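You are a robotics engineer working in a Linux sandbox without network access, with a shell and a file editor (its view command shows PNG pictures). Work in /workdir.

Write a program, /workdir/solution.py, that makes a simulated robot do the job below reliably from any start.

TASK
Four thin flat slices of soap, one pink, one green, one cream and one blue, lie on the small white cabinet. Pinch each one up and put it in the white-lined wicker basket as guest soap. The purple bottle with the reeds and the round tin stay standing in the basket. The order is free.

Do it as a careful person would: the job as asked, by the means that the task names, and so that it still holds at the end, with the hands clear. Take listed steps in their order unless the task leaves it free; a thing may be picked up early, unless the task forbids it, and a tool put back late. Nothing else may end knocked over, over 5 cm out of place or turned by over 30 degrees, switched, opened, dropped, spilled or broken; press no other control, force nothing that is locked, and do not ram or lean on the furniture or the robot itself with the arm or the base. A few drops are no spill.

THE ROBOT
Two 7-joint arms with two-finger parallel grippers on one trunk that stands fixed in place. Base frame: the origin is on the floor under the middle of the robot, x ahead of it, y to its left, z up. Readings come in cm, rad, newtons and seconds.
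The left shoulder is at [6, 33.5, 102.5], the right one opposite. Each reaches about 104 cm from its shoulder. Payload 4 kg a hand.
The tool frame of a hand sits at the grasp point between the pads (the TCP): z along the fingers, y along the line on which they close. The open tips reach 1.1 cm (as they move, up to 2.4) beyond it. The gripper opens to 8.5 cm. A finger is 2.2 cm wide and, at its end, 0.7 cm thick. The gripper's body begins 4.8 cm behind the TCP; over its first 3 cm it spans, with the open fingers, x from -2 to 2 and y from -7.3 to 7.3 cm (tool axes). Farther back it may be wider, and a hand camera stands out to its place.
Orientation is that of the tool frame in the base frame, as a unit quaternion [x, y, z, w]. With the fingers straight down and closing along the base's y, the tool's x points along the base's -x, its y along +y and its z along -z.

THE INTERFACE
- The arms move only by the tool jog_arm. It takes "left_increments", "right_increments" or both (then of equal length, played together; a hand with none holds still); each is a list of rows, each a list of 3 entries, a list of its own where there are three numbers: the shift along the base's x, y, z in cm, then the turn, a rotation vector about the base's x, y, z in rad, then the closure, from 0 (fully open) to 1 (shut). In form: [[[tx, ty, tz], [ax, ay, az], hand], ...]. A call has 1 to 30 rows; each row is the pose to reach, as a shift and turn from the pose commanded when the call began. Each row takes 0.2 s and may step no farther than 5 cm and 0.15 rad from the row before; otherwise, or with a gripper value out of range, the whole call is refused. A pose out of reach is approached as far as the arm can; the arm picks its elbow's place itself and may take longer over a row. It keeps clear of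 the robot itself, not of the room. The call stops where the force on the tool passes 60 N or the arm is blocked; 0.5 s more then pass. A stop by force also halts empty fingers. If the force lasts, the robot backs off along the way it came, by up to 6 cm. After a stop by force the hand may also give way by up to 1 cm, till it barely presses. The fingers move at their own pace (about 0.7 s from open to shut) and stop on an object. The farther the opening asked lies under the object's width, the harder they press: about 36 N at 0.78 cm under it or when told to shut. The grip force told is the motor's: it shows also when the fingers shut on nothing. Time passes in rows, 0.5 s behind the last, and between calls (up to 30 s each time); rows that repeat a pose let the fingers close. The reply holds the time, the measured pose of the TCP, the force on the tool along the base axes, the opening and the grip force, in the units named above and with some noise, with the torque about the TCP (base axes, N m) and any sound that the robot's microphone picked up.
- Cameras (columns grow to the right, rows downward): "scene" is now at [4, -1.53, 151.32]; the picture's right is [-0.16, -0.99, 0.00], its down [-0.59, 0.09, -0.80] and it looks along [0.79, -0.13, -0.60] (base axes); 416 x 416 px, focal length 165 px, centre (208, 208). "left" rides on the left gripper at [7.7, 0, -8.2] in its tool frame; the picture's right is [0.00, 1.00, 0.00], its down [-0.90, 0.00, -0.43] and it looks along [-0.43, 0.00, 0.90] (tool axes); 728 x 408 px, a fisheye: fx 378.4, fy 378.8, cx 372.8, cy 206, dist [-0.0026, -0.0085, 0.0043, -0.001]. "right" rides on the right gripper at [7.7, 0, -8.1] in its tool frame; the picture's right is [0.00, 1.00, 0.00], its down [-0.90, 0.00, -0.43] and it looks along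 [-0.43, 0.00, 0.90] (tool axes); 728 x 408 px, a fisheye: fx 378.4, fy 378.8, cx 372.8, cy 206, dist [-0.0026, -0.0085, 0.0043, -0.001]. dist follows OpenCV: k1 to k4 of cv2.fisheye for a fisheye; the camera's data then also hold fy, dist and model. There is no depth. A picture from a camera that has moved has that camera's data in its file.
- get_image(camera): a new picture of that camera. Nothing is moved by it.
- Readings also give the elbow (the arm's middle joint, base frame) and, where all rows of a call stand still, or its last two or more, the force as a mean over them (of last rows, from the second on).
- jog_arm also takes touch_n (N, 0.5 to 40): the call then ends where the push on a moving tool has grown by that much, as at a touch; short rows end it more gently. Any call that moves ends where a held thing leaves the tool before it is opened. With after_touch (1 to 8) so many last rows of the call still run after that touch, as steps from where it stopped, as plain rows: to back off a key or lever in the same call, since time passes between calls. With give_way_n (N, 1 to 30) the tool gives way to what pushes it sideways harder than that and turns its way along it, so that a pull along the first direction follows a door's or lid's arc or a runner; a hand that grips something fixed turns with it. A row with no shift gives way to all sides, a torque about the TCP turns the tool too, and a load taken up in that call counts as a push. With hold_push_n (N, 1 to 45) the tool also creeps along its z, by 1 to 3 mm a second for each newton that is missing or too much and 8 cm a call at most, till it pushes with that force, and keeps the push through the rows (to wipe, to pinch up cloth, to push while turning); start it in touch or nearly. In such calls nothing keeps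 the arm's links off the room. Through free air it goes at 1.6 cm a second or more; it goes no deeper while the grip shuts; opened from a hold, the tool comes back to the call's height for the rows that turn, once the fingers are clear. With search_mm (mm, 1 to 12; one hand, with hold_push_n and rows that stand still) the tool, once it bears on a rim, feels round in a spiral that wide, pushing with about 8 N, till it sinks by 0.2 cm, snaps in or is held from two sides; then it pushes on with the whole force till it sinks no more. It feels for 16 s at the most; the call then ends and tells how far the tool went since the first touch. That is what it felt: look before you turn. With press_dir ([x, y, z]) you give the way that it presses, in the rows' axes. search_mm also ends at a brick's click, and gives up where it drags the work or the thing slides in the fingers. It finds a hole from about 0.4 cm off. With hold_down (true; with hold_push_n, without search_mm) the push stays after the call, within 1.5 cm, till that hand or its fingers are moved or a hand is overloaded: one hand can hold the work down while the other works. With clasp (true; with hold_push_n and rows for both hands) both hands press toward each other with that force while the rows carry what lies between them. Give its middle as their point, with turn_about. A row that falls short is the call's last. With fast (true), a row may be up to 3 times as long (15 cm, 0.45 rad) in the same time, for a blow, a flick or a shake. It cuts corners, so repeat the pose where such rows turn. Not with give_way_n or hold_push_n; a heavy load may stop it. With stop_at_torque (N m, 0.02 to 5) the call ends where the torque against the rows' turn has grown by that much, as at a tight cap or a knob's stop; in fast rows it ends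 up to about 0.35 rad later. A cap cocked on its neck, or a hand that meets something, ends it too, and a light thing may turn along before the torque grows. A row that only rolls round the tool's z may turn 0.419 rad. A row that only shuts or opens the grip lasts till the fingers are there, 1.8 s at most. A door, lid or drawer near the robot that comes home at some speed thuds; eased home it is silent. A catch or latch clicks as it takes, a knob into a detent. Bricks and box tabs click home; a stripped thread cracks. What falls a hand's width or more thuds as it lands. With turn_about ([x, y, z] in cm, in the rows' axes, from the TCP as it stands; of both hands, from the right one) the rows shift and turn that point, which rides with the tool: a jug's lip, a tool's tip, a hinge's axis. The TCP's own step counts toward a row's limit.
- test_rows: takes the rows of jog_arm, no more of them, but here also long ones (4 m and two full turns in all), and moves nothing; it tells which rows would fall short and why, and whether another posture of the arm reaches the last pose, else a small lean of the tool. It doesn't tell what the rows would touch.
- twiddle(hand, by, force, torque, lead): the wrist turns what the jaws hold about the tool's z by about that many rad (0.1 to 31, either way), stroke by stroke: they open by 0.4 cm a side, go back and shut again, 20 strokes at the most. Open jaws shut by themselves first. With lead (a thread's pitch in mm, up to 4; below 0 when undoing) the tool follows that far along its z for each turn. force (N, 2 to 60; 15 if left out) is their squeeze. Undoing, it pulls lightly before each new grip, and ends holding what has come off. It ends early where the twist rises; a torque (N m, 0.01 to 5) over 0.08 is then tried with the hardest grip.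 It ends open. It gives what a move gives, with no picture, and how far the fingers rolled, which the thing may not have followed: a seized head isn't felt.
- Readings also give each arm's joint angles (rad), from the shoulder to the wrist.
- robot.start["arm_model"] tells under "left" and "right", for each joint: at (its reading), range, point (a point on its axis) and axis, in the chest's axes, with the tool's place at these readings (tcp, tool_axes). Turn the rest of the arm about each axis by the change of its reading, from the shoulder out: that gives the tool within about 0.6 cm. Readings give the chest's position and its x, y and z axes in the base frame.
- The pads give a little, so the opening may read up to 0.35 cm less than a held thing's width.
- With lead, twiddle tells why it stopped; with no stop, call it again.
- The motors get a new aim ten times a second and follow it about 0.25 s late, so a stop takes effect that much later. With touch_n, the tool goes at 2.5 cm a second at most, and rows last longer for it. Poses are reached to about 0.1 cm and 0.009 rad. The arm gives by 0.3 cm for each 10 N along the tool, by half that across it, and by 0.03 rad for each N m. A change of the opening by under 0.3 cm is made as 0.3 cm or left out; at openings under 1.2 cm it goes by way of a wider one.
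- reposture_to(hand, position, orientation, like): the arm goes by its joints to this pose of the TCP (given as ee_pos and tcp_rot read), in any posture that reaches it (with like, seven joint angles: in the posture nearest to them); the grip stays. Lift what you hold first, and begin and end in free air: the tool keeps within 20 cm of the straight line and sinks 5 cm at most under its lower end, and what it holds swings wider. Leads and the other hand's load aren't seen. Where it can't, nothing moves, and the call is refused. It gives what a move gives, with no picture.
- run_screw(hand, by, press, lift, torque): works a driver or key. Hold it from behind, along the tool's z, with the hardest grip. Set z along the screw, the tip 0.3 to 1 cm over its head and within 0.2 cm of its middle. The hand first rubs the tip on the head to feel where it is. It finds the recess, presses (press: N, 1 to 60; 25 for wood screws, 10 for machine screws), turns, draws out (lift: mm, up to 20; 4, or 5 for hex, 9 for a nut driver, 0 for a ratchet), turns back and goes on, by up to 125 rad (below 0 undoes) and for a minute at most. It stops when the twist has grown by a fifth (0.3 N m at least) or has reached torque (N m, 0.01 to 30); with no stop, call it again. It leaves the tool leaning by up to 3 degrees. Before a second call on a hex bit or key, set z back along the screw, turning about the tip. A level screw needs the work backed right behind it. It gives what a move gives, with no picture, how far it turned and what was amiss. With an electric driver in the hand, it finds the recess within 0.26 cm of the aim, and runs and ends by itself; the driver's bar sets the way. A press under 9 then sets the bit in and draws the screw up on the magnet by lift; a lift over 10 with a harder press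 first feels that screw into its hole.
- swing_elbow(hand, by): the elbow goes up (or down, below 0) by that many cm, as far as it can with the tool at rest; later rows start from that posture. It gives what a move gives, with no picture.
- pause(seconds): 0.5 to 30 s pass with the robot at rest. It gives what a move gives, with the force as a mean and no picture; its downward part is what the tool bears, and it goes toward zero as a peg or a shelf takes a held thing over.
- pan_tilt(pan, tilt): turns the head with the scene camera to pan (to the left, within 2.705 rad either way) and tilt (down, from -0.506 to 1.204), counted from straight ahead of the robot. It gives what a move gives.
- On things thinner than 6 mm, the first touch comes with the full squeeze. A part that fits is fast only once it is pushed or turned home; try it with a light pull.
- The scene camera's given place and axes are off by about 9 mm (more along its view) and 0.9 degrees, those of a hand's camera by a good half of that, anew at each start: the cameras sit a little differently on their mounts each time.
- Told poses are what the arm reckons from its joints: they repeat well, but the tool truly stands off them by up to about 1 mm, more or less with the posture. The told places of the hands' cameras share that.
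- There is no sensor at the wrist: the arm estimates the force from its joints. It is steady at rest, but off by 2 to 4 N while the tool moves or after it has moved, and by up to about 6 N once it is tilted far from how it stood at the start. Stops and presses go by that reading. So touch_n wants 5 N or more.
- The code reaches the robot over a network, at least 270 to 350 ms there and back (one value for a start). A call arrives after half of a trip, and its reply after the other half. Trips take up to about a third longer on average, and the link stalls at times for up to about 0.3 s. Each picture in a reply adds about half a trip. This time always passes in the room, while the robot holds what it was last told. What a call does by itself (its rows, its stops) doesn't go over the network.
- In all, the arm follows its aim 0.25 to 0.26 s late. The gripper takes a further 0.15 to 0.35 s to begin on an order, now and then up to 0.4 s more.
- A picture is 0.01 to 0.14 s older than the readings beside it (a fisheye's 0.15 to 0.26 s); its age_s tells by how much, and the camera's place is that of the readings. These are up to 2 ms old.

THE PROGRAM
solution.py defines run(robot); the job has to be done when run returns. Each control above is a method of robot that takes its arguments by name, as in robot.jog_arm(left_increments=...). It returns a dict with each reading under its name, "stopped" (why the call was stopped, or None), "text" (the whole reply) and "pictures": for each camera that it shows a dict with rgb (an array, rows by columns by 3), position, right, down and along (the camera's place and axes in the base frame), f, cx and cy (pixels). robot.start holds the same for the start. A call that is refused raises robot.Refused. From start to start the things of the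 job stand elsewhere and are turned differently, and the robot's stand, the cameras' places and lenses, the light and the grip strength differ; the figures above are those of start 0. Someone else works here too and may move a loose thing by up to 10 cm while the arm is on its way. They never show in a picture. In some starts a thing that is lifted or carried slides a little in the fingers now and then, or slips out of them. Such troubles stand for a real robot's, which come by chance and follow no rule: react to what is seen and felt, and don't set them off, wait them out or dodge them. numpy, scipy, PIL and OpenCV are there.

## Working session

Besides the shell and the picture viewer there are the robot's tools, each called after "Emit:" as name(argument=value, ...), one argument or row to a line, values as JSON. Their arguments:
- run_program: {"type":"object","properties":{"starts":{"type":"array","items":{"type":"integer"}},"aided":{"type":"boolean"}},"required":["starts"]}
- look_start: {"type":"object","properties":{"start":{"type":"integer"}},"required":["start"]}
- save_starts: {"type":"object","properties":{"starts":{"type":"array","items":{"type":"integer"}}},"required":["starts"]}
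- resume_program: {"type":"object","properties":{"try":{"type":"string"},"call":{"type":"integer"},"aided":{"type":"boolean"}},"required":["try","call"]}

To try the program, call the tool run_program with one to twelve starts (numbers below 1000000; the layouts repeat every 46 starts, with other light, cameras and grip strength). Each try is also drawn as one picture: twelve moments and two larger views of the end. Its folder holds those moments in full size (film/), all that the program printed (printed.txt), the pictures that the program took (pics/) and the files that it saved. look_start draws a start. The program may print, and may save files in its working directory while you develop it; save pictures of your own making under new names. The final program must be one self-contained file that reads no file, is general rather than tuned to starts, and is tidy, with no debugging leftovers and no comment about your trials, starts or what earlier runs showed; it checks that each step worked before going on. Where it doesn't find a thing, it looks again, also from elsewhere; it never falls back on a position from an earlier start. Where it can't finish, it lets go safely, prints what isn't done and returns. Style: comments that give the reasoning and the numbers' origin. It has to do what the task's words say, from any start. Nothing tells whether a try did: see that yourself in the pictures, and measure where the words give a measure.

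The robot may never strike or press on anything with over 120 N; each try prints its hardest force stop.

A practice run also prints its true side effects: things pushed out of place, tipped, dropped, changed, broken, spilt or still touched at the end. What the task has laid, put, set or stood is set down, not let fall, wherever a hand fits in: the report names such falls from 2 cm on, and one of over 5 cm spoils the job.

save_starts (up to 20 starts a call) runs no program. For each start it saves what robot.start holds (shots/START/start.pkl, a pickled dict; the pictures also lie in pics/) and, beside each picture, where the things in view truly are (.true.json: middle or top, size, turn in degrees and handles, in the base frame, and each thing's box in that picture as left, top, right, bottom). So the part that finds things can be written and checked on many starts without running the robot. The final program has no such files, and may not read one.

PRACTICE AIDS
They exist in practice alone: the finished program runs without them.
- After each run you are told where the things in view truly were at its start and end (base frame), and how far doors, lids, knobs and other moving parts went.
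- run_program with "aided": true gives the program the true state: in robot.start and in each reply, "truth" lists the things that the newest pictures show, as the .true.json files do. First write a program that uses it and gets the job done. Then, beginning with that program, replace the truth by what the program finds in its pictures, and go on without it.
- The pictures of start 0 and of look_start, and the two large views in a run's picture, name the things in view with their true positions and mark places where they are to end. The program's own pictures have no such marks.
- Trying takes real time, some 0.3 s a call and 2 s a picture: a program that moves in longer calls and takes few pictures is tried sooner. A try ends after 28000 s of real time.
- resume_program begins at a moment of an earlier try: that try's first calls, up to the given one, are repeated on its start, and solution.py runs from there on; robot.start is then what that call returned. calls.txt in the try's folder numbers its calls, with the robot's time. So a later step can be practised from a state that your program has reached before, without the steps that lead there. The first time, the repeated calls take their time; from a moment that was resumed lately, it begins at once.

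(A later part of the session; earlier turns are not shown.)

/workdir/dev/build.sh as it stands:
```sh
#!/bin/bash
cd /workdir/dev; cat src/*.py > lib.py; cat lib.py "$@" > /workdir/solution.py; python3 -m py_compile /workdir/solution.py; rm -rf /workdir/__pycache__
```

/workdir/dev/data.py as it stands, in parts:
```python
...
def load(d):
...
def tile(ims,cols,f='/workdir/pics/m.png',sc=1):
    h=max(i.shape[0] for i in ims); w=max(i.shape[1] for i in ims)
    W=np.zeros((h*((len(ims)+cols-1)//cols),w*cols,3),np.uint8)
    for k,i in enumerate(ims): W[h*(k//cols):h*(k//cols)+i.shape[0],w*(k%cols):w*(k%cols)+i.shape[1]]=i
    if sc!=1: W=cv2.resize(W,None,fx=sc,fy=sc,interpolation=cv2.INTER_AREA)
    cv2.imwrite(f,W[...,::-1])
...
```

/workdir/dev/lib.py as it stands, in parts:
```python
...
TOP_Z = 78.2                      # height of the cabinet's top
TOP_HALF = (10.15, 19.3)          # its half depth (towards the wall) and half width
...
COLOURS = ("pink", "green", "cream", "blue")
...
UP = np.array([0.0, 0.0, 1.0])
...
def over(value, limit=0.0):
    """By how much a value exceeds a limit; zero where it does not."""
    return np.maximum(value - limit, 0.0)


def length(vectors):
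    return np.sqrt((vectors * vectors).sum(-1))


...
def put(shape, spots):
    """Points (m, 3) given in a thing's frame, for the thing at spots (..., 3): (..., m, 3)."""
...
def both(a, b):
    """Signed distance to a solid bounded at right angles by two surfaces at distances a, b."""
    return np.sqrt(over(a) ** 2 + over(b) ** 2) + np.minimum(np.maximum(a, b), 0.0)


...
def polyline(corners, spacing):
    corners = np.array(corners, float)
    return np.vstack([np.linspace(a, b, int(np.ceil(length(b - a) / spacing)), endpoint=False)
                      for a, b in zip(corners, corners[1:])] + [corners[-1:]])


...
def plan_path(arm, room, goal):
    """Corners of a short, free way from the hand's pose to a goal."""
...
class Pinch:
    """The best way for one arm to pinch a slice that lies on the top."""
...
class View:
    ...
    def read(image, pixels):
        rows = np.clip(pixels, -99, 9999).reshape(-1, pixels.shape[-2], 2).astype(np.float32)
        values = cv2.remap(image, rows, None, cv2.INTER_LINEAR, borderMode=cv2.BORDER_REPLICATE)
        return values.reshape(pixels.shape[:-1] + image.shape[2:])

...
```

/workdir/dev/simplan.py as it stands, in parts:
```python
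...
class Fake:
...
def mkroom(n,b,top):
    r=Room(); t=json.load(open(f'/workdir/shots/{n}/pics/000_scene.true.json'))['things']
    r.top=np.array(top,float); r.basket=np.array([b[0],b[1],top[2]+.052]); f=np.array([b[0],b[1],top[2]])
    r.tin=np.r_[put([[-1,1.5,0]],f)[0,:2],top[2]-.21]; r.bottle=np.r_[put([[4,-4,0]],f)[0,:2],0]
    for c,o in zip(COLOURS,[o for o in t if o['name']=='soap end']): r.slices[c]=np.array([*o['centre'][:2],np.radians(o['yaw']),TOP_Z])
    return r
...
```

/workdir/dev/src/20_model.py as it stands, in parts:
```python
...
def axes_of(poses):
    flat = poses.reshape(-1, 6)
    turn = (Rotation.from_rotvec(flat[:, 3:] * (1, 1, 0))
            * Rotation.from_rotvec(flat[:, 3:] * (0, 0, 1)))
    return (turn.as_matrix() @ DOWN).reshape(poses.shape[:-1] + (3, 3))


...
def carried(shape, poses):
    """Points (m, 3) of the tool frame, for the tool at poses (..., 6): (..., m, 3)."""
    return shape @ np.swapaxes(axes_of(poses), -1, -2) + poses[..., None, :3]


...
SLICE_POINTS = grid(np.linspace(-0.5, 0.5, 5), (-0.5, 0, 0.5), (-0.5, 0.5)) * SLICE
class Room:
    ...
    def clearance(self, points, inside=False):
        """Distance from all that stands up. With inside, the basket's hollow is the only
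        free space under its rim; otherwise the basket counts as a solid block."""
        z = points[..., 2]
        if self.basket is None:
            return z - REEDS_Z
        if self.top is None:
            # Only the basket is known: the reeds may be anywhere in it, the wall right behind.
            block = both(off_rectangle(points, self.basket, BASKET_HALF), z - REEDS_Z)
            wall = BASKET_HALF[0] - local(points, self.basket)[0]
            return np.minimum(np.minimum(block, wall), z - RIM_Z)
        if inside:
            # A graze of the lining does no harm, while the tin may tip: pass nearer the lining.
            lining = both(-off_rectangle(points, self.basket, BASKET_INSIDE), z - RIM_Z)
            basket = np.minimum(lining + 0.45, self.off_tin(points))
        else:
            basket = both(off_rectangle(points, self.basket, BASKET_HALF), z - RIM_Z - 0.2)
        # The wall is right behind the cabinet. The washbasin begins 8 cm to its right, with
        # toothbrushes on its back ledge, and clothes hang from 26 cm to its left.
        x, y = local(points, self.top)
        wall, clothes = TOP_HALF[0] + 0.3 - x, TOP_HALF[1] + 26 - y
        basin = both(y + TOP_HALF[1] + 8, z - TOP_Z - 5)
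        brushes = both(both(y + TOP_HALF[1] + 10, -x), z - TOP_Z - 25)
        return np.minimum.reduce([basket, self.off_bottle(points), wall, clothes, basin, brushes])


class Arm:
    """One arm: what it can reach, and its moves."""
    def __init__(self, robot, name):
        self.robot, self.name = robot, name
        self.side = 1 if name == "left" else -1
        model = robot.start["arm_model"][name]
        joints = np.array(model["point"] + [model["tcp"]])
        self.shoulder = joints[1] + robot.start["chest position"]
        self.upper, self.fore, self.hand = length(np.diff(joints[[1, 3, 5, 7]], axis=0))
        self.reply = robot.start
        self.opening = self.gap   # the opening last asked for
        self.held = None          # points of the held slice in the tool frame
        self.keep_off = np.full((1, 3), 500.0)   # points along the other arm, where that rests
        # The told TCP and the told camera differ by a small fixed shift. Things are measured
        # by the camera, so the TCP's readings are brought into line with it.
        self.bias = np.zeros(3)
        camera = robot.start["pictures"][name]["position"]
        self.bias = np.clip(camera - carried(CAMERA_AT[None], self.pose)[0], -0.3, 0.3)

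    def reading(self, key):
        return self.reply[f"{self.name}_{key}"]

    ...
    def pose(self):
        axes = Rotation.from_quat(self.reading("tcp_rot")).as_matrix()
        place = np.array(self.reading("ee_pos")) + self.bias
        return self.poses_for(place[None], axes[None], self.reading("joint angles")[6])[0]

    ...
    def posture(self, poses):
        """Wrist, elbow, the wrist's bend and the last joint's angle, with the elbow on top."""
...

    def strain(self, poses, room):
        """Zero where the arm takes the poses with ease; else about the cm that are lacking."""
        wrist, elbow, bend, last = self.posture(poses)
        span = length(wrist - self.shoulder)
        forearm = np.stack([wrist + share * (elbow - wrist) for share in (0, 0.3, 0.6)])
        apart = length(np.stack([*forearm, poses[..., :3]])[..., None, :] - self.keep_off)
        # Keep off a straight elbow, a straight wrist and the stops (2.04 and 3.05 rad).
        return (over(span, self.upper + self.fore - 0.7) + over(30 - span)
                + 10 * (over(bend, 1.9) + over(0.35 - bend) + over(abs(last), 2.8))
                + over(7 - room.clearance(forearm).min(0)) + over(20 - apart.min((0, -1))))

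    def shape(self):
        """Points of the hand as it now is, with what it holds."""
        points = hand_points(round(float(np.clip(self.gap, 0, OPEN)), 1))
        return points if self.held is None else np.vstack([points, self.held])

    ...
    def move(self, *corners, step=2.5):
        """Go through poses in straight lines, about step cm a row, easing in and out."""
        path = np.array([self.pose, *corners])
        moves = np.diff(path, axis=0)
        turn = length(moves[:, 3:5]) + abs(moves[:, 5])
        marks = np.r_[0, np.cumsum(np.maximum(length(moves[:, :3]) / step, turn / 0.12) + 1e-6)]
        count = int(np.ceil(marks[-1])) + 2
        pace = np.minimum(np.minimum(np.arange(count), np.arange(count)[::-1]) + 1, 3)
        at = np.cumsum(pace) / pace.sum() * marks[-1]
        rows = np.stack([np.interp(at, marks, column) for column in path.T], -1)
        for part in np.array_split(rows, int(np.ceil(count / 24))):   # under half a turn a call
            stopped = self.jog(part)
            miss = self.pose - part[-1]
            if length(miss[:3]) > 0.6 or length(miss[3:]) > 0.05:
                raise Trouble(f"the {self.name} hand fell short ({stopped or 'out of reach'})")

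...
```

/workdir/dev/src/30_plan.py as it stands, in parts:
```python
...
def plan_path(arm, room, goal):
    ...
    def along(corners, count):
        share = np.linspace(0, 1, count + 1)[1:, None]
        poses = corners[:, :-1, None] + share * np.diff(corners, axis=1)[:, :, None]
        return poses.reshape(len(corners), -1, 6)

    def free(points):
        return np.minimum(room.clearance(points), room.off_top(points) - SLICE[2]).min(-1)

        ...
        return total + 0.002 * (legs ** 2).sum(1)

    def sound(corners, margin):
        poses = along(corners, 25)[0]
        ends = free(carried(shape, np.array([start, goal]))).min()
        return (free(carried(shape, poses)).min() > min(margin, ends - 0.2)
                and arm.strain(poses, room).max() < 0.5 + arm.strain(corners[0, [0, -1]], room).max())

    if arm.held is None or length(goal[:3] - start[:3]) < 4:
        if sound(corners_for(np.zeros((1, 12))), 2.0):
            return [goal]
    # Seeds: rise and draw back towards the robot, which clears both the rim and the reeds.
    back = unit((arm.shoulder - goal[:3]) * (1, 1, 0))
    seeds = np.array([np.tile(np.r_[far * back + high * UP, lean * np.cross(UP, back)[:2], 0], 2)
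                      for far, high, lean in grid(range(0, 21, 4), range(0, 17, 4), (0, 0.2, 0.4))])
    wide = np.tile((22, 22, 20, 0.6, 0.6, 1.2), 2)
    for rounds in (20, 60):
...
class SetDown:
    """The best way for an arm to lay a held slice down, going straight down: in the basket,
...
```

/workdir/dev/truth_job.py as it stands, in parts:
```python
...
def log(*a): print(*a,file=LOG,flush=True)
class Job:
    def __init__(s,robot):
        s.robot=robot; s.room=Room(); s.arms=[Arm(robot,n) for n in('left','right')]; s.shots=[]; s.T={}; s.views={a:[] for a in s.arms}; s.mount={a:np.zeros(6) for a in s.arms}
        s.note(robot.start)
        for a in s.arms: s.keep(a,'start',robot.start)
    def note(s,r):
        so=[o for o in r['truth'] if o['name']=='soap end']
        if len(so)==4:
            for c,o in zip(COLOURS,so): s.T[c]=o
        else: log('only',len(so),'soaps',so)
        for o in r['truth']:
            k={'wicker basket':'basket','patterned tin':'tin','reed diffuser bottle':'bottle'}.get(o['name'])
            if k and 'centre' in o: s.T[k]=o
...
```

```bash
cd /workdir/runs; cat 009_start5/log.txt | cut -c1-220; echo; cat 009_start2/log.txt| cut -c1-220; echo;  sed -n 10,40p 009_start0/log.txt| cut -c1-260
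```

```text
coarse [80.78  8.68 -0.01] 2.1318043801047537
view [ 54.3   23.1  108.6   -0.43  -0.8    3.02] 3.1432061242529388
view [ 61.68 -10.96 111.58   0.21  -0.36  -0.03] 3.4869893868038853
basket [80.64  9.13  0.02] 2.697010568345574
view left [66.5  -6.03 96.41  0.2  -0.73  3.09] 2.152725137892004
only 3 soaps [{'name': 'soap end', 'centre': [73.9, -13.2, 78.7], 'size': [4.0, 2.6, 1.0], 'yaw': -12.0, 'tilt': 0, 'foot_top_z': [78.2, 79.2]}, {'name': 'soap end', 'centre': [87.1, -12.5, 78.7], 'size': [4.0, 2.6, 1.0]
view right [ 73.19  -6.58 105.91   0.22  -0.36  -3.18] 2.332805152676471
only 3 soaps [{'name': 'soap end', 'centre': [73.9, -13.2, 78.7], 'size': [4.0, 2.6, 1.0], 'yaw': -12.0, 'tilt': 0, 'foot_top_z': [78.2, 79.2]}, {'name': 'soap end', 'centre': [87.1, -12.5, 78.7], 'size': [4.0, 2.6, 1.0]
view left [64.18 22.52 96.35 -0.46 -0.75  3.16] 2.0338732256540606
view left [ 73.96  20.4  105.62  -0.26  -0.31   3.22] 1.8803126964313381
view left [ 73.42  12.54 107.64  -0.11  -0.35   3.16] 2.372056845907802
top [78.91  4.57 -0.  ] 0.5657830238342285 0.4769233314038061 0.7377293630311345 [ 0.09  0.05 -0.01] [0.08 0.14 0.35] [0.13 0.09 0.  ]
== t 80.7 pink left q 0 cost 0.07 [ -4.11 -19.13 -11.95] lay [0.31 2.84] relay False
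only 3 soaps [{'name': 'soap end', 'centre': [73.9, -13.2, 78.7], 'size': [4.0, 2.6, 1.0], 'yaw': -12.0, 'tilt': 0, 'foot_top_z': [78.2, 79.2]}, {'name': 'soap end', 'centre': [87.1, -12.5, 78.7], 'size': [4.0, 2.6, 1.0]
 touch False [-0.02 -0.06 -0.03  0.   -0.   -0.  ] [-1.6, 1.7, 4.8] [0.66, 1.347, 0.047, 0.279, 0.108, 1.204, 2.672]
 up [-0.02 -0.06 -0.02  0.   -0.   -0.  ] [-0.8, 1.2, 3.2]
only 3 soaps [{'name': 'soap end', 'centre': [73.9, -13.2, 78.7], 'size': [4.0, 2.6, 1.0], 'yaw': -12.0, 'tilt': 0, 'foot_top_z': [78.2, 79.2]}, {'name': 'soap end', 'centre': [87.1, -12.5, 78.7], 'size': [4.0, 2.6, 1.0]
only 3 soaps [{'name': 'soap end', 'centre': [73.9, -13.3, 78.7], 'size': [4.0, 2.6, 1.0], 'yaw': -12.0, 'tilt': 0, 'foot_top_z': [78.2, 79.2]}, {'name': 'soap end', 'centre': [87.1, -12.5, 78.7], 'size': [4.0, 2.6, 1.0]
 grip 2.6 35.7 [ 0.04 -0.17  0.13 -0.01 -0.   -0.  ] [-1.5, 1.3, 3.7] [73.9, -13.2, 78.7] -12.0 0 [ 73.9  -13.2   -0.21  78.2 ]
TROUBLE the left hand fell short (out of reach)  [0.667, 1.243, 0.04, 0.389, 0.115, 1.206, 2.669] 2.6
only 3 soaps [{'name': 'soap end', 'centre': [72.4, -12.8, 78.7], 'size': [4.0, 2.6, 1.0], 'yaw': -15.0, 'tilt': 0, 'foot_top_z': [78.2, 79.2]}, {'name': 'soap end', 'centre': [87.1, -12.5, 78.7], 'size': [4.0, 2.6, 1.0]
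{'name': 'soap end', 'centre': [73.9, -13.2, 78.7], 'size': [4.0, 2.6, 1.0], 'yaw': -12.0, 'tilt': 0, 'foot_top_z': [78.2, 79.2]}
== t 110.7 pink left q 0 cost 0.07 [ -4.11 -19.13 -11.95] lay [0.31 2.84] relay False
only 3 soaps [{'name': 'soap end', 'centre': [72.4, -12.8, 78.7], 'size': [4.0, 2.6, 1.0], 'yaw': -15.0, 'tilt': 0, 'foot_top_z': [78.2, 79.2]}, {'name': 'soap end', 'centre': [87.1, -12.5, 78.7], 'size': [4.0, 2.6, 1.0]
 touch True [ 0.02  0.01 -0.    0.    0.    0.  ] [-0.1, 1.6, 1.5] [0.656, 1.356, 0.038, 0.262, 0.113, 1.22, 2.669]
 up [-0.01  0.04  0.19  0.    0.    0.  ] [-0.4, 1.3, 0.0]
only 3 soaps [{'name': 'soap end', 'centre': [72.4, -12.8, 78.7], 'size': [4.0, 2.6, 1.0], 'yaw': -15.0, 'tilt': 0, 'foot_top_z': [78.2, 79.2]}, {'name': 'soap end', 'centre': [87.1, -12.5, 78.7], 'size': [4.0, 2.6, 1.0]
only 3 soaps [{'name': 'soap end', 'centre': [72.4, -12.7, 78.7], 'size': [4.0, 2.6, 1.0], 'yaw': -13.0, 'tilt': 0, 'foot_top_z': [78.2, 79.2]}, {'name': 'soap end', 'centre': [87.1, -12.5, 78.7], 'size': [4.0, 2.6, 1.0]
 grip 2.64 35.5 [-0.01  0.04  0.17  0.    0.    0.  ] [-0.3, 1.2, -0.2] [73.9, -13.2, 78.7] -12.0 0 [ 73.9  -13.2   -0.21  78.2 ]
only 3 soaps [{'name': 'soap end', 'centre': [71.2, -12.5, 83.4], 'size': [4.0, 2.6, 1.0], 'yaw': -14.0, 'tilt': 0, 'foot_top_z': [82.9, 83.9]}, {'name': 'soap end', 'centre': [87.1, -12.5, 78.7], 'size': [4.0, 2.6, 1.0]
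 inhand [0.74 0.   7.09] model [0.41 0.   2.23] tilt 0 gap 2.64
 set cost 0.30 [4.69 6.25] [85.28 16.02 -1.55 78.7 ] [ -3.78 -23.86 270.15]
 inhand [ 1.89 -0.07  1.8 ] model [0.41 0.   2.23] tilt 28 gap 2.64
 touch True [-0.05 -0.08 -0.39  0.    0.    0.  ] [0.9, 1.3, -0.2] [0.524, 1.246, 0.993, 0.808, -1.072, 1.014, -1.389]
 laid [84.8, 16.6, 79.2] -61.0 0 basket [80.8, 9.6, 82.6] 3.0 tin [79.8, 11.1, 82.9] -12.0
== t 164.7 cream left q 0 cost 0.06 [  1.17 -16.86   3.61] lay [2.23 3.67] relay False
only 3 soaps [{'name': 'soap end', 'centre': [84.8, 16.6, 79.2], 'size': [4.0, 2.6, 1.0], 'yaw': -61.0, 'tilt': 0, 'foot_top_z': [78.7, 79.7]}, {'name': 'soap end', 'centre': [87.1, -12.5, 78.7], 'size': [4.0, 2.6, 1.0],
 touch True [ 0.06 -0.02 -0.    0.    0.    0.  ] [1.1, 2.9, -0.1] [0.738, 1.295, 0.639, 0.447, -0.454, 1.236, 2.564]
 up [ 0.08 -0.02  0.15  0.    0.    0.  ] [1.2, 2.4, -0.8]
only 3 soaps [{'name': 'soap end', 'centre': [84.8, 16.6, 79.2], 'size': [4.0, 2.6, 1.0], 'yaw': -61.0, 'tilt': 0, 'foot_top_z': [78.7, 79.7]}, {'name': 'soap end', 'centre': [87.1, -12.5, 78.7], 'size': [4.0, 2.6, 1.0],
only 3 soaps [{'name': 'soap end', 'centre': [84.8, 16.6, 79.2], 'size': [4.0, 2.6, 1.0], 'yaw': -61.0, 'tilt': 0, 'foot_top_z': [78.7, 79.7]}, {'name': 'soap end', 'centre': [87.1, -12.5, 78.7], 'size': [4.0, 2.6, 1.0],
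 grip 2.6 34.7 [ 0.08 -0.02  0.15  0.    0.    0.  ] [1.1, 2.4, -0.9] [73.1, -7.9, 78.7] 3.0 0 [73.1  -7.9   0.05 78.2 ]
only 3 soaps [{'name': 'soap end', 'centre': [84.8, 16.6, 79.2], 'size': [4.0, 2.6, 1.0], 'yaw': -61.0, 'tilt': 0, 'foot_top_z': [78.7, 79.7]}, {'name': 'soap end', 'centre': [87.1, -12.5, 78.7], 'size': [4.0, 2.6, 1.0],
 inhand [ 0.49 -0.    6.94] model [0.4  0.   2.18] tilt 0 gap 2.6
 set cost 2.41 [4.41 6.23] [85.   15.97 -1.69 79.7 ] [ -0.69 -21.82 263.71]
 inhand [0.52 0.02 2.13] model [0.4  0.   2.18] tilt 28 gap 2.6
 touch True [ 0.08 -0.    0.33  0.01  0.    0.  ] [-0.4, 1.7, -0.1] [0.539, 1.314, 1.23, 0.686, -1.196, 1.187, -1.356]
 laid [84.9, 15.6, 80.2] -96.0 0 basket [80.8, 9.6, 82.6] 3.0 tin [79.8, 11.1, 82.9] -12.0
== t 226.2 blue left q 2 cost 0.13 [-12.31  -0.81 272.08] lay [1.62 5.8 ] relay False
 touch True [-0.03  0.05 -0.03 -0.01  0.   -0.01] [-0.4, 0.8, 1.0] [0.199, 1.367, 1.082, 0.354, -1.264, 1.614, -1.497]
 up [-0.02  0.06  0.19 -0.    0.   -0.01] [-0.4, 0.3, 0.1]
 grip 2.6 35.4 [-0.02  0.05  0.19 -0.    0.   -0.01] [-0.4, 0.2, 0.1] [78.3, 21.7, 78.7] 92.0 1 [78.3  21.7   1.57 78.2 ]
 inhand [-0.07  0.04  2.33] model [-0.09 -0.    2.29] tilt 1 gap 2.6
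 set cost 1.54 [0.61 6.25] [81.21 15.82  1.53 78.7 ] [ -3.61 -12.13  87.32]
TROUBLE no free way for the left hand  [0.14, 1.325, 1.068, 0.216, -1.243, 1.702, -1.587] 2.6
{'name': 'soap end', 'centre': [78.2, 22.4, 78.7], 'size': [4.0, 2.6, 1.0], 'yaw': 91.0, 'tilt': 0, 'foot_top_z': [78.2, 79.2]}
== t 257.2 blue left q 2 cost 0.03 [-10.48  -0.75 271.14] lay [1.62 5.8 ] relay False
 touch True [ 0.03  0.06 -0.   -0.   -0.   -0.01] [0.1, 0.0, 1.2] [0.209, 1.358, 1.058, 0.365, -1.206, 1.602, -1.485]
 up [ 0.06  0.01  0.17 -0.   -0.   -0.01] [0.8, -0.1, 0.1]
 grip 2.6 35.1 [ 0.06  0.01  0.17 -0.   -0.   -0.01] [0.7, -0.2, 0.2] [78.3, 22.4, 78.7] 91.0 0 [78.2  22.4   1.59 78.2 ]
 inhand [0.23 0.05 2.21] model [0.21 0.   2.18] tilt 1 gap 2.6
 set cost 4.22 [4.5  5.67] [85.12 15.43 -1.69 80.7 ] [ -4.62 -21.48 262.53]
 inhand [ 0.22 -0.02  2.18] model [0.21 0.   2.18] tilt 23 gap 2.6
 touch True [ 0.06  0.   -0.09 -0.    0.   -0.  ] [-1.8, 2.2, 1.0] [0.497, 1.269, 1.107, 0.698, -1.157, 1.162, -1.293]
 laid [85.3, 15.6, 81.2] 85.0 0 basket [80.8, 9.6, 82.6] 3.0 tin [79.8, 11.1, 82.9] -12.0
== t 299.7 green left q 0 cost 0.86 [ -7.24 -49.25 171.56] lay [1.65 9.41] relay False
only 3 soaps [{'name': 'soap end', 'centre': [85.1, 16.9, 79.2], 'size': [4.0, 2.6, 1.0], 'yaw': -58.0, 'tilt': 0, 'foot_top_z': [78.7, 79.7]}, {'name': 'soap end', 'centre': [87.1, -12.5, 78.7], 'size': [4.0, 2.6, 1.0],
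 touch True [0.03 0.06 0.06 0.   0.   0.01] [-1.0, 1.9, -0.8] [0.901, 1.464, 1.145, 0.649, -0.925, 0.557, -0.311]
 up [0.02 0.09 0.24 0.   0.   0.01] [-0.9, 1.7, -2.2]
only 3 soaps [{'name': 'soap end', 'centre': [85.1, 16.9, 79.2], 'size': [4.0, 2.6, 1.0], 'yaw': -58.0, 'tilt': 0, 'foot_top_z': [78.7, 79.7]}, {'name': 'soap end', 'centre': [87.1, -12.5, 78.7], 'size': [4.0, 2.6, 1.0],
only 3 soaps [{'name': 'soap end', 'centre': [85.1, 16.9, 79.2], 'size': [4.0, 2.6, 1.0], 'yaw': -58.0, 'tilt': 0, 'foot_top_z': [78.7, 79.7]}, {'name': 'soap end', 'centre': [87.3, -12.4, 78.7], 'size': [4.0, 2.6, 1.0],
 grip 2.6 35.0 [0.02 0.01 0.24 0.   0.   0.01] [-0.6, 1.6, -2.2] [87.1, -12.5, 78.7] 167.0 0 [ 87.1  -12.5    2.91  78.2 ]
only 3 soaps [{'name': 'soap end', 'centre': [85.1, 16.9, 79.2], 'size': [4.0, 2.6, 1.0], 'yaw': -58.0, 'tilt': 0, 'foot_top_z': [78.7, 79.7]}, {'name': 'soap end', 'centre': [84.3, -11.9, 82.1], 'size': [4.0, 2.6, 1.0],
 inhand [-1.06  0.07  7.1 ] model [-0.51 -0.    2.62] tilt 0 gap 2.6
 set cost 1.91 [0.74 5.96] [81.35 15.54  1.42 78.7 ] [ -7.19 -11.7   80.94]
 inhand [-0.36 -0.02  2.6 ] model [-0.51 -0.    2.62] tilt 46 gap 2.6
 touch True [ 0.02  0.02  0.01 -0.   -0.    0.  ] [-2.1, 2.1, -1.4] [0.332, 1.197, 0.564, 0.572, -0.649, 1.243, 1.721]
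 laid [81.0, 16.0, 79.2] 86.0 0 basket [80.8, 9.6, 82.6] 3.0 tin [79.8, 11.1, 82.9] -12.0

coarse [87.34  4.59  0.03] 2.4247763300183767
view [ 60.33  18.97 108.61  -0.45  -0.8    2.99] 3.316685148520459
view [ 67.12 -15.79 112.26   0.15  -0.39  -0.09] 4.758392785160077
basket [86.88  4.45  0.05] 3.3341618357859373
view right [ 80.83 -14.2  100.84   0.24  -0.29  -0.36] 3.2074933802063956
view right [ 79.34 -13.75 103.84   0.29  -0.38  -3.01] 2.5067900722842245
view left [71.02 18.82 95.28 -0.44 -0.77  3.19] 1.864702566536112
view left [ 78.62  16.66 105.57  -0.28  -0.39   3.23] 2.0047082292144776
view left [ 78.26   7.49 107.62  -0.1   -0.39   3.19] 2.41372114865321

view left [ 63.26  16.02 105.64  -0.29  -0.38   3.21] 2.000521411697464
view left [ 64.15   7.44 107.63  -0.1   -0.34   3.2 ] 2.364779010029192
top [73.6  -0.31 -0.01] 0.48578065633773804 0.4590054296510995 0.6771365991871618 [ 0.03  0.16 -0.  ] [0.03 0.29 0.35] [-0.06  0.13 -0.01]
== t 68.9 green right q 2 cost 0.00 [ -0.11  -0.15 -37.  ] lay [0.31 0.38] relay False
 touch True [ 0.03 -0.03 -0.09  0.01 -0.   -0.01] [0.1, 1.1, 3.2] [-0.072, 1.237, -1.129, 1.051, 1.056, 1.379, 1.637]
 up [ 0.02 -0.04  0.13  0.01 -0.   -0.01] [0.4, 0.7, 0.9]
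 grip 2.6 31.9 [ 0.02 -0.05  0.13  0.    0.    0.  ] [0.3, 2.0, 1.2] [65.4, -13.0, 78.7] 143.0 0 [ 65.4 -13.    2.5  78.2]
 inhand [0.05 0.   2.  ] model [0.04 0.   1.97] tilt 0 gap 2.6
 set cost 0.46 [4.79 5.75] [76.03 10.64  1.41 78.7 ] [  -0.13  -30.42 -278.09]
 inhand [ 0.4  -0.23  2.02] model [0.04 0.   1.97] tilt 31 gap 2.6
 touch True [ 0.01 -0.07 -0.35 -0.01  0.    0.  ] [1.5, 0.8, 3.0] [0.579, 1.229, -0.379, 0.661, 0.836, 0.974, -2.73]
 laid [76.3, 9.8, 79.2] -98.0 0 basket [71.5, 4.5, 82.6] 3.0 tin [70.5, 6.0, 82.9] -12.0
== t 94.3 pink left q 0 cost 0.14 [ -1.34 -27.34  -2.33] lay [0.76 0.94] relay False
MOVED pink {'name': 'soap end', 'centre': [74.8, -15.5, 78.7], 'size': [4.0, 2.6, 1.0], 'yaw': -2.0, 'tilt': 0, 'foot_top_z': [78.2, 79.2]} {'name': 'soap end', 'centre': [76.1, -17.9, 78.7], 'size': [4.0, 2.6, 1.0], 'yaw': 27.0, 'tilt': 0, 'foot_top_z': [78.2
MOVED green {'name': 'soap end', 'centre': [76.3, 9.8, 79.2], 'size': [4.0, 2.6, 1.0], 'yaw': -98.0, 'tilt': 0, 'foot_top_z': [78.7, 79.7]} {'name': 'soap end', 'centre': [74.5, 2.7, 79.2], 'size': [4.0, 2.6, 1.0], 'yaw': -75.0, 'tilt': 0, 'foot_top_z': [78.7,
MOVED cream {'name': 'soap end', 'centre': [71.8, -10.2, 78.7], 'size': [4.0, 2.6, 1.0], 'yaw': 20.0, 'tilt': 0, 'foot_top_z': [78.2, 79.2]} {'name': 'soap end', 'centre': [74.6, -15.7, 78.7], 'size': [4.0, 2.6, 1.0], 'yaw': 27.0, 'tilt': 0, 'foot_top_z': [78.
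MOVED tin {'name': 'patterned tin', 'centre': [70.5, 6.0, 82.9], 'size': [8.8, 2.8, 8.4], 'yaw': -12.0, 'tilt': 0, 'foot_top_z': [78.7, 87.1]} {'name': 'patterned tin', 'centre': [70.6, -3.1, 82.9], 'size': [8.8, 2.8, 8.4], 'yaw': 10.0, 'tilt': 0, 'foot_top_z'
MOVED basket {'name': 'wicker basket', 'centre': [71.5, 4.5, 82.6], 'size': [17.0, 20.0, 8.8], 'yaw': 3.0, 'tilt': 0, 'foot_top_z': [78.2, 87.0]} {'name': 'wicker basket', 'centre': [72.2, -4.2, 82.6], 'size': [17.0, 20.0, 8.8], 'yaw': 27.0, 'tilt': 0, 'foot_t
MOVED bottle {'name': 'reed diffuser bottle', 'centre': [75.5, 0.5, 84.1], 'size': [4.4, 4.4, 10.8], 'yaw': -20.0, 'tilt': 0, 'foot_top_z': [78.7, 89.5]} {'name': 'reed diffuser bottle', 'centre': [77.5, -6.3, 84.1], 'size': [4.4, 4.4, 10.8], 'yaw': 3.0, 'tilt
== t 179.9 blue left q 2 cost 0.17 [-12.32  -0.42 272.04] lay [0.31 0.38] relay False
only 2 soaps [{'name': 'soap end', 'centre': [74.7, 5.0, 79.2], 'size': [4.0, 2.6, 1.0], 'yaw': -81.0, 'tilt': 0, 'foot_top_z': [78.7, 79.7]}, {'name': 'soap end', 'centre': [69.0, 16.7, 78.7], 'size': [4.0, 2.6, 1.0], 'yaw': 90.0, 'tilt': 0, 'foot_top_z': [78
MOVED tin {'name': 'patterned tin', 'centre': [70.6, -3.1, 82.9], 'size': [8.8, 2.8, 8.4], 'yaw': 10.0, 'tilt': 0, 'foot_top_z': [78.7, 87.1]} {'name': 'patterned tin', 'centre': [70.3, -0.5, 82.9], 'size': [8.8, 2.8, 8.4], 'yaw': 5.0, 'tilt': 0, 'foot_top_z':
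MOVED basket {'name': 'wicker basket', 'centre': [72.2, -4.2, 82.6], 'size': [17.0, 20.0, 8.8], 'yaw': 27.0, 'tilt': 0, 'foot_top_z': [78.2, 87.0]} {'name': 'wicker basket', 'centre': [71.8, -1.8, 82.6], 'size': [17.0, 20.0, 8.8], 'yaw': 21.0, 'tilt': 0, 'foot
MOVED bottle {'name': 'reed diffuser bottle', 'centre': [77.5, -6.3, 84.1], 'size': [4.4, 4.4, 10.8], 'yaw': 3.0, 'tilt': 0, 'foot_top_z': [78.7, 89.5]} {'name': 'reed diffuser bottle', 'centre': [76.8, -4.3, 84.1], 'size': [4.4, 4.4, 10.8], 'yaw': -2.0, 'tilt
 touch True [ 0.08  0.01 -0.03  0.   -0.    0.  ] [-0.4, -0.4, -0.1] [0.353, 1.033, 0.499, 1.049, -0.696, 1.187, -1.403]
 up [ 0.08  0.01  0.15  0.   -0.    0.  ] [-0.9, -0.3, -0.5]
only 2 soaps [{'name': 'soap end', 'centre': [74.7, 5.0, 79.2], 'size': [4.0, 2.6, 1.0], 'yaw': -81.0, 'tilt': 0, 'foot_top_z': [78.7, 79.7]}, {'name': 'soap end', 'centre': [69.0, 16.7, 78.7], 'size': [4.0, 2.6, 1.0], 'yaw': 90.0, 'tilt': 0, 'foot_top_z': [78
only 2 soaps [{'name': 'soap end', 'centre': [74.7, 5.0, 79.2], 'size': [4.0, 2.6, 1.0], 'yaw': -81.0, 'tilt': 0, 'foot_top_z': [78.7, 79.7]}, {'name': 'soap end', 'centre': [69.1, 16.7, 78.7], 'size': [4.0, 2.6, 1.0], 'yaw': 92.0, 'tilt': 0, 'foot_top_z': [78
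 grip 2.6 25.2 [ 0.08  0.01  0.14  0.   -0.    0.  ] [-0.9, -0.4, -0.4] [69.0, 16.7, 78.7] 90.0 0 [69.   16.7   1.57 78.2 ]
only 2 soaps [{'name': 'soap end', 'centre': [74.7, 5.0, 79.2], 'size': [4.0, 2.6, 1.0], 'yaw': -81.0, 'tilt': 0, 'foot_top_z': [78.7, 79.7]}, {'name': 'soap end', 'centre': [69.0, 17.6, 83.5], 'size': [4.0, 2.6, 1.0], 'yaw': 92.0, 'tilt': 0, 'foot_top_z': [83
 inhand [ 0.   -0.04  7.15] model [-0.17  0.    2.25] tilt 0 gap 2.6
```

```bash
cd /workdir/runs/009_start0; sed -n 30,60p calls.txt | tr '\n' ';'; ls film; grep -n TROUBLE log.txt | cut -c1-330
```

```text
30 105.5 s jog_arm;31 108.7 s jog_arm;32 110.2 s jog_arm;33 110.6 s get_image;34 112.7 s jog_arm;35 113.1 s get_image;36 115.6 s jog_arm;37 116.0 s get_image;38 127.5 s jog_arm;39 132.8 s jog_arm;40 133.1 s get_image;41 136.6 s jog_arm;42 141.7 s jog_arm;43 143.1 s jog_arm;44 145.1 s jog_arm;45 148.6 s jog_arm;46 149.0 s get_image;47 154.7 s jog_arm;48 158.6 s jog_arm;49 159.1 s get_image;50 166.7 s jog_arm;51 170.5 s jog_arm;52 174.8 s jog_arm;53 179.9 s jog_arm;54 180.2 s get_image;55 191.8 s jog_arm;56 197.3 s jog_arm;57 197.8 s get_image;58 200.3 s jog_arm;59 204.0 s jog_arm;60 205.5 s jog_arm;00_0s.png
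01_27s.png
02_55s.png
03_74s.png
04_109s.png
05_137s.png
06_180s.png
07_219s.png
08_277s.png
09_326s.png
10_406s.png
11_472s.png
44:TROUBLE the left hand fell short (stopped in row 11 (left hand): the force on the tool passed its limit at 68 N (the readings are from after the stop); the commanded pose is now the measured one) time_s: 222.3
62:TROUBLE empty  [0.326, 0.969, 0.478, 1.007, -0.634, 1.272, -1.442] 1.79
74:TROUBLE empty  [0.319, 0.969, 0.464, 1.005, -0.627, 1.271, -1.445] 1.79
86:TROUBLE empty  [0.316, 0.969, 0.454, 1.016, -0.621, 1.251, -1.443] 1.84
98:TROUBLE empty  [0.314, 0.962, 0.447, 1.012, -0.611, 1.258, -1.452] 1.84
110:TROUBLE empty  [0.309, 0.96, 0.436, 1.012, -0.604, 1.255, -1.454] 1.84
122:TROUBLE empty  [0.307, 0.96, 0.428, 1.011, -0.595, 1.253, -1.459] 1.84
134:TROUBLE empty  [0.304, 0.96, 0.421, 1.009, -0.588, 1.253, -1.464] 1.84
146:TROUBLE empty  [0.302, 0.958, 0.412, 1.012, -0.581, 1.25, -1.466] 1.84
158:TROUBLE empty  [0.297, 0.96, 0.405, 1.007, -0.576, 1.25, -1.471] 1.84
170:TROUBLE empty  [0.295, 0.956, 0.398, 1.011, -0.569, 1.246, -1.473] 1.84
182:TROUBLE empty  [0.291, 0.953, 0.391, 1.014, -0.564, 1.241, -1.475] 1.84
```

View /workdir/runs/009_start0/film.png

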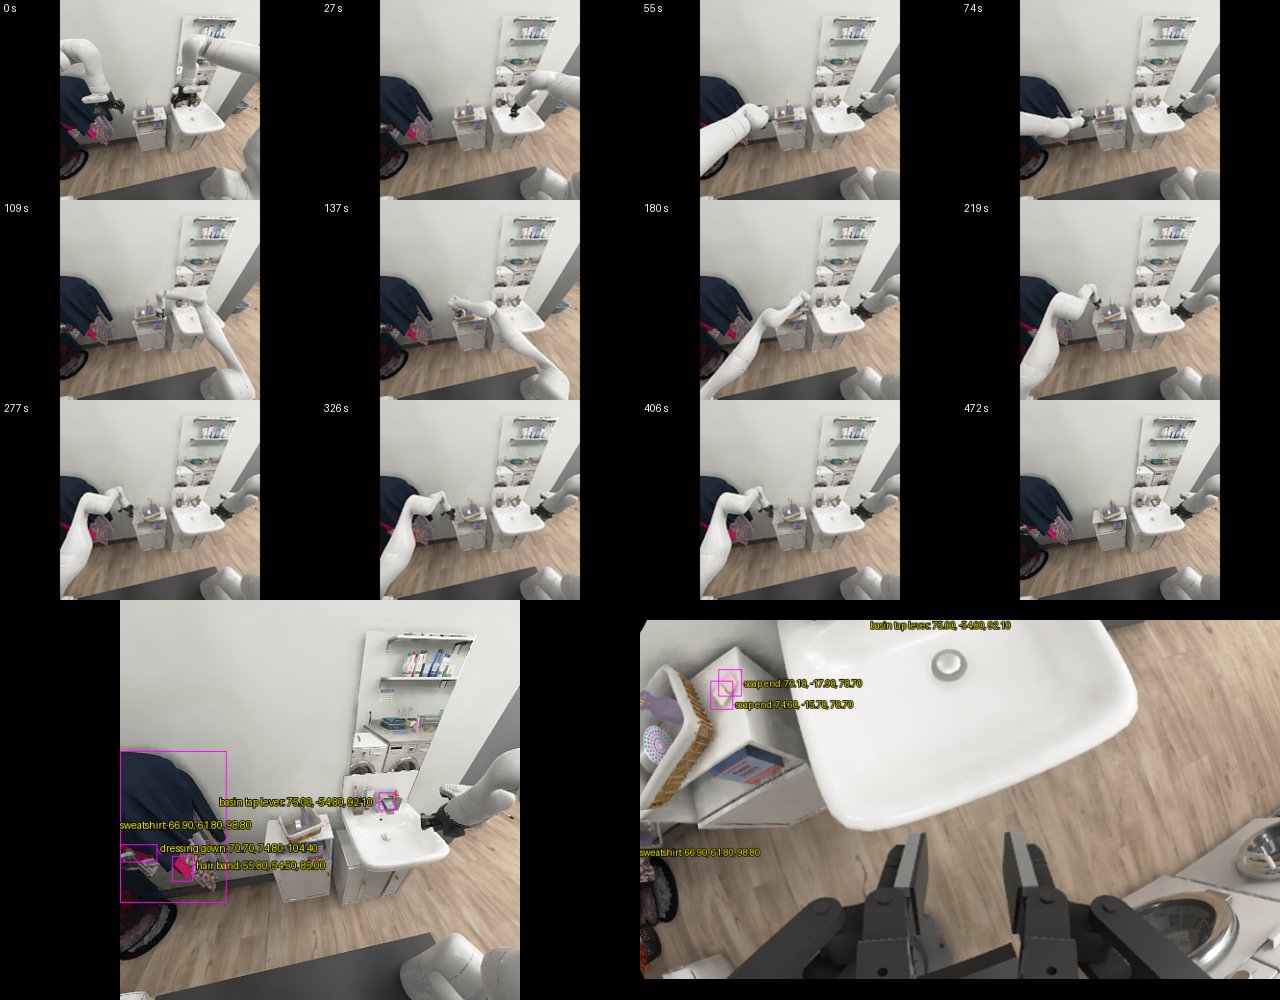

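```bash
cd /workdir/dev && cat > t.py <<'E'
from data import *
from simplan import *
rb=Fake(0); room=mkroom(0,(71.5,4.5),(73.6,-.31,0)); arms=[Arm(rb,h) for h in('left','right')]
for a,o in zip(arms,arms[::-1]):
    az=.01+a.side*.4; d=np.array([np.cos(az),np.sin(az),0])
    a.rest=np.r_[a.shoulder+33*d+8*UP,-.5*np.cross(UP,d)[:2],az+a.side*np.pi]; w,e=a.posture(a.rest)[:2]; o.keep_off=polyline([a.rest[:3],w,e],10)
a=arms[0]; p=Pinch(a,room,'pink',room.slices['pink'])
Arm.pose=property(lambda s:s.rest)
C=plan_path(a,room,p.hover); print(a.rest,np.array(C))
C=[a.rest]+C
for u,v in zip(C,C[1:]):
    P=np.linspace(u,v,8); print(np.c_[P,room.clearance(carried(a.shape(),P)).min(1),a.strain(P,room),a.posture(P)[2],a.posture(P)[3],length(a.posture(P)[0]-a.shoulder)])
S=pickle.load(open('/workdir/runs/009_start0/shots.pkl','rb'))
for s in S[8:18]: print(s['tag'],s['cam'],s['pose'],s['truth']['basket']['centre'],s['truth']['pink']['centre'])
tile([s['pic']['rgb'] for s in S[11:17]],3,sc=.8)
E
python3 t.py
```

```text
[ 36.31  46.69 110.49   0.2   -0.46   3.55] [[ 72.48 -15.4   85.33  -0.02  -0.48  -0.04]]
[[ 36.31  46.69 110.49   0.2   -0.46   3.55  -8.26   2.79   0.91   0.    39.57]
 [ 41.48  37.82 106.9    0.17  -0.46   3.04   0.32   0.     0.82  -0.06  38.43]
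 [ 46.65  28.95 103.3    0.14  -0.46   2.53   9.84   0.     0.74   0.06  39.84]
 [ 51.81  20.08  99.71   0.1   -0.47   2.01  16.47   0.     0.7    0.33  43.56]
 [ 56.98  11.21  96.11   0.07  -0.47   1.5    9.84   0.     0.7    0.72  49.09]
 [ 62.15   2.34  92.52   0.04  -0.47   0.99   4.29   0.     0.75   1.19  55.88]
 [ 67.31  -6.53  88.93   0.01  -0.48   0.47  -0.7    0.     0.85   1.73  63.55]
 [ 72.48 -15.4   85.33  -0.02  -0.48  -0.04   2.43   0.     1.11   2.33  71.83]]
survey left [ 64.2    7.39 107.62  -0.1   -0.35   3.19] [71.5, 4.5, 82.6] [74.8, -15.5, 78.7]
hover green right [ 65.45 -12.95  85.56  -0.01  -0.    -0.65] [71.5, 4.5, 82.6] [74.8, -15.5, 78.7]
down green right [ 65.42 -13.03  80.67   0.    -0.    -0.65] [71.5, 4.5, 82.6] [74.8, -15.5, 78.7]
grip green right [ 65.42 -13.04  80.67   0.    -0.    -0.64] [71.5, 4.5, 82.6] [74.8, -15.5, 78.7]
lifted green right [ 65.33 -12.93  85.5    0.    -0.    -0.65] [71.5, 4.5, 82.6] [74.8, -15.5, 78.7]
over green right [75.02 10.72 92.35  0.   -0.54 -4.85] [71.5, 4.5, 82.6] [74.8, -15.5, 78.7]
after green right [74.99 10.78 92.36  0.   -0.53 -4.85] [71.5, 4.5, 82.6] [74.8, -15.5, 78.7]
check green right [66.32  4.71 96.6   0.2  -0.29 -1.87] [71.5, 4.5, 82.6] [74.8, -15.5, 78.7]
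hover pink left [ 72.44 -15.35  85.45  -0.03  -0.48  -0.04] [72.2, -4.2, 82.6] [76.1, -17.9, 78.7]
hover blue left [68.9  18.23 85.6  -0.22 -0.01  4.74] [71.8, -1.8, 82.6] [76.1, -17.9, 78.7]
```

View /workdir/pics/m.png

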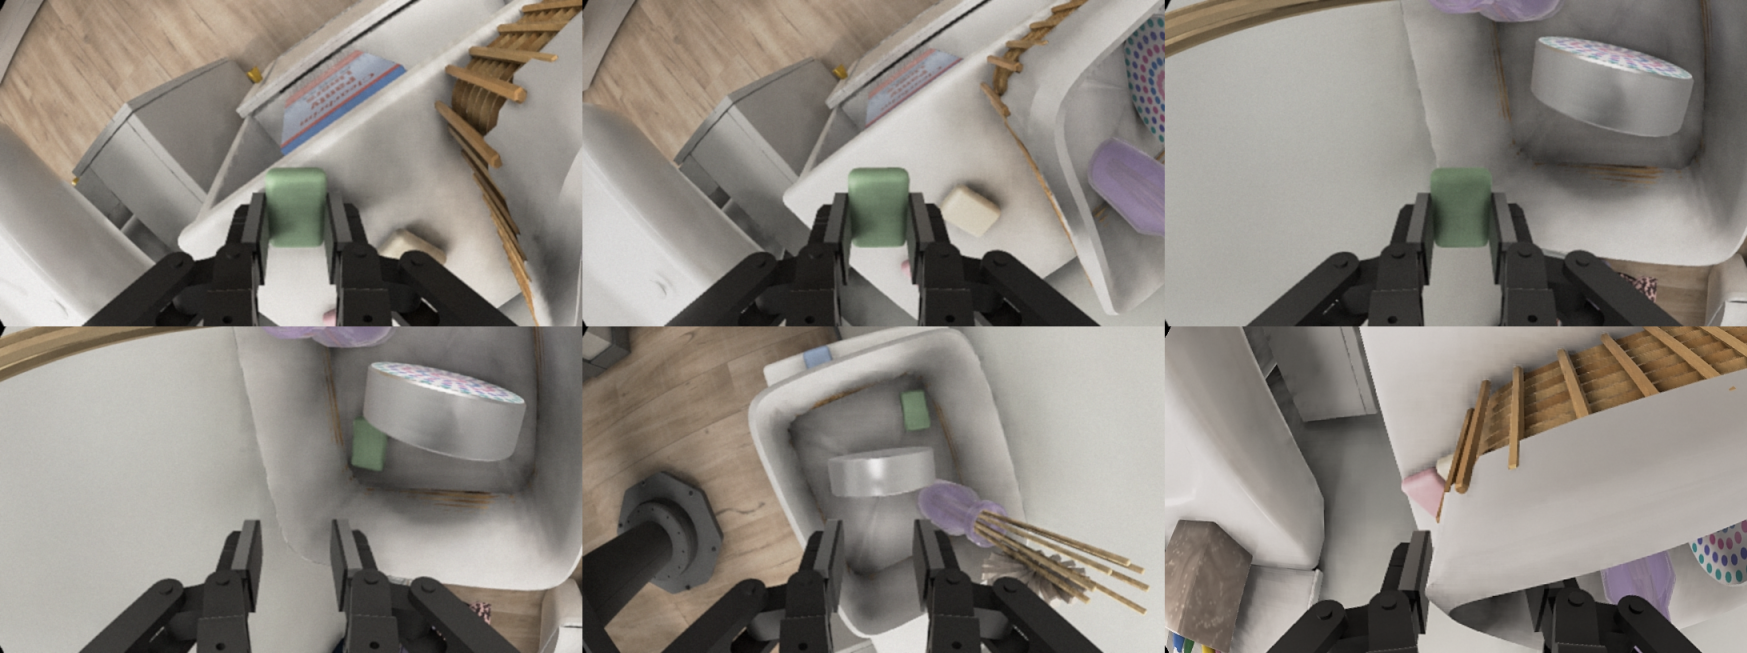

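```bash
cd /workdir/dev && python3 - <<'E'
s=open('src/20_model.py').read()
s=s.replace('''        wall, clothes = TOP_HALF[0] + 0.3 - x, TOP_HALF[1] + 26 - y
''','''        wall = TOP_HALF[0] + 0.3 - x
        clothes = both(TOP_HALF[1] + 26 - y, wall - 32)
''')
s=s.replace("and clothes hang from 26 cm to its left.","and clothes, 32 cm deep, hang from 26 cm to its left.")
a=s.index('        path = np.array([self.pose, *corners])'); b=s.index('        count = int(np.ceil(marks[-1])) + 2')
s=s[:a]+'''        path = polyline([self.pose, *corners], 0.1)
        moves = np.diff(path, axis=0)
        turn = length(moves[:, 3:5]) + abs(moves[:, 5])
        # A nearly straight elbow has to swing fast for a small move; it gets the time for that.
        swing = abs(np.diff(self.elbow_angle(path)))
        needs = np.max([length(moves[:, :3]) / step, turn / 0.12, swing / (0.04 * step)], 0)
        marks = np.r_[0, np.cumsum(needs)]
'''+s[b:]
s=s.replace('''    def strain(self''','''    def elbow_angle(self, poses):
        span = length(poses[..., :3] - self.hand * axes_of(poses)[..., 2] - self.shoulder)
        cosine = (span ** 2 - self.upper ** 2 - self.fore ** 2) / (2 * self.upper * self.fore)
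        return np.arccos(np.clip(cosine, -1, 1))

    def strain(self''')
open('src/20_model.py','w').write(s)
s=open('src/30_plan.py').read()
a=s.index('    def sound('); b=s.index('    if arm.held is None or')
s=s[:a]+'''    def sound(corners, margin):
        """Whether a way keeps the margin, except close to an end that has less itself."""
        poses, ends = along(corners, 30)[0], corners[0, [0, -1]]
        away = length(poses[:, None, :3] - ends[:, :3])
        wanted = (free(carried(shape, ends)) - 0.2 + 0.15 * over(away, 3)).min(1)
        return ((free(carried(shape, poses)) > np.minimum(wanted, margin)).all()
                and arm.strain(poses, room).max() < 0.5 + arm.strain(ends, room).max())

'''+s[b:]
open('src/30_plan.py','w').write(s)
s=open('truth_job.py').read()
s=s.replace('''class Job:''','''_jog=Arm.jog
def jog(s,poses,**k):
    t=s.reply['time_s']; r=_jog(s,poses,**k); m=s.pose-poses[-1]
    print(s.name,len(poses),'t',s.reply['time_s'],'to',poses[-1],'miss %.2f %.3f'%(length(m[:3]),length(m[3:])),np.array(s.reading('joint angles')),'model %.2f'%s.elbow_angle(poses[-1]),np.array(s.posture(poses[-1])[2:]),(m,s.reply['text'][:s.reply['text'].find('time_s')]) if (length(m[:3])>.3 or length(m[3:])>.03) and not k else '',file=JL,flush=True); return r
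Arm.jog=jog; JL=open('jog.txt','w')
class Job:''')
s=s.replace('''        else: log('only',len(so),'soaps',so)
''','''        elif so:
            from itertools import combinations
            cs=min(combinations(COLOURS,len(so)),key=lambda cs:sum(min(3,length(np.array(s.T[c]['centre'])-o['centre'])) for c,o in zip(cs,so)))
            for c,o in zip(cs,so): s.T[c]=o
''')
open('truth_job.py','w').write(s)
E
./build.sh truth_job.py; cat > t.py <<'E'
from data import *
from simplan import *
rb=Fake(5); room=mkroom(5,(80.8,9.5),(78.9,4.57,0)); arms=[Arm(rb,h) for h in('left','right')]
a=arms[0]; print(a.upper,a.fore,a.hand,rb.start['arm_model']['left']['range']); p=Pinch(a,room,'blue',room.slices['blue'])
room.slices['pink']=np.array([84.8,16.6,-1,78.7]);room.slices['cream']=np.array([84.8,15.6,-1.6,79.7])
a.held=(put(SLICE_POINTS,p.spot[:3])+[0,0,TOP_Z+.5]-p.pose[:3])@axes_of(p.pose); d=SetDown(a,room,a.held,2.6)
Arm.pose=property(lambda s:p.hover);Arm.gap=2.6
print(p.hover,d.hover,room.clearance(carried(a.shape(),np.array([p.hover,d.hover]))).min(1))
C=plan_path(a,room,d.hover); print(np.array(C))
E
python3 t.py
```

```text
42.08072480364377 31.446907638112844 30.95009854588512 [[-3.05433, 3.05433], [-2.19911, 2.19911], [-3.05433, 3.05433], [0.03491, 2.53073], [-3.05433, 3.05433], [-2.04204, 2.04204], [-3.05433, 3.05433]]
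[78.22 23.06 85.64 -0.21 -0.01  4.75] [80.64 15.79 92.3  -0.06 -0.2   1.53] [1.09 1.8 ]Traceback (most recent call last):
  File "/workdir/dev/t.py", line 9, in <module>
    C=plan_path(a,room,d.hover); print(np.array(C))
  File "/workdir/dev/lib.py", line 428, in plan_path
    raise Trouble(f"no free way for the {arm.name} hand")
lib.Trouble: no free way for the left hand
```

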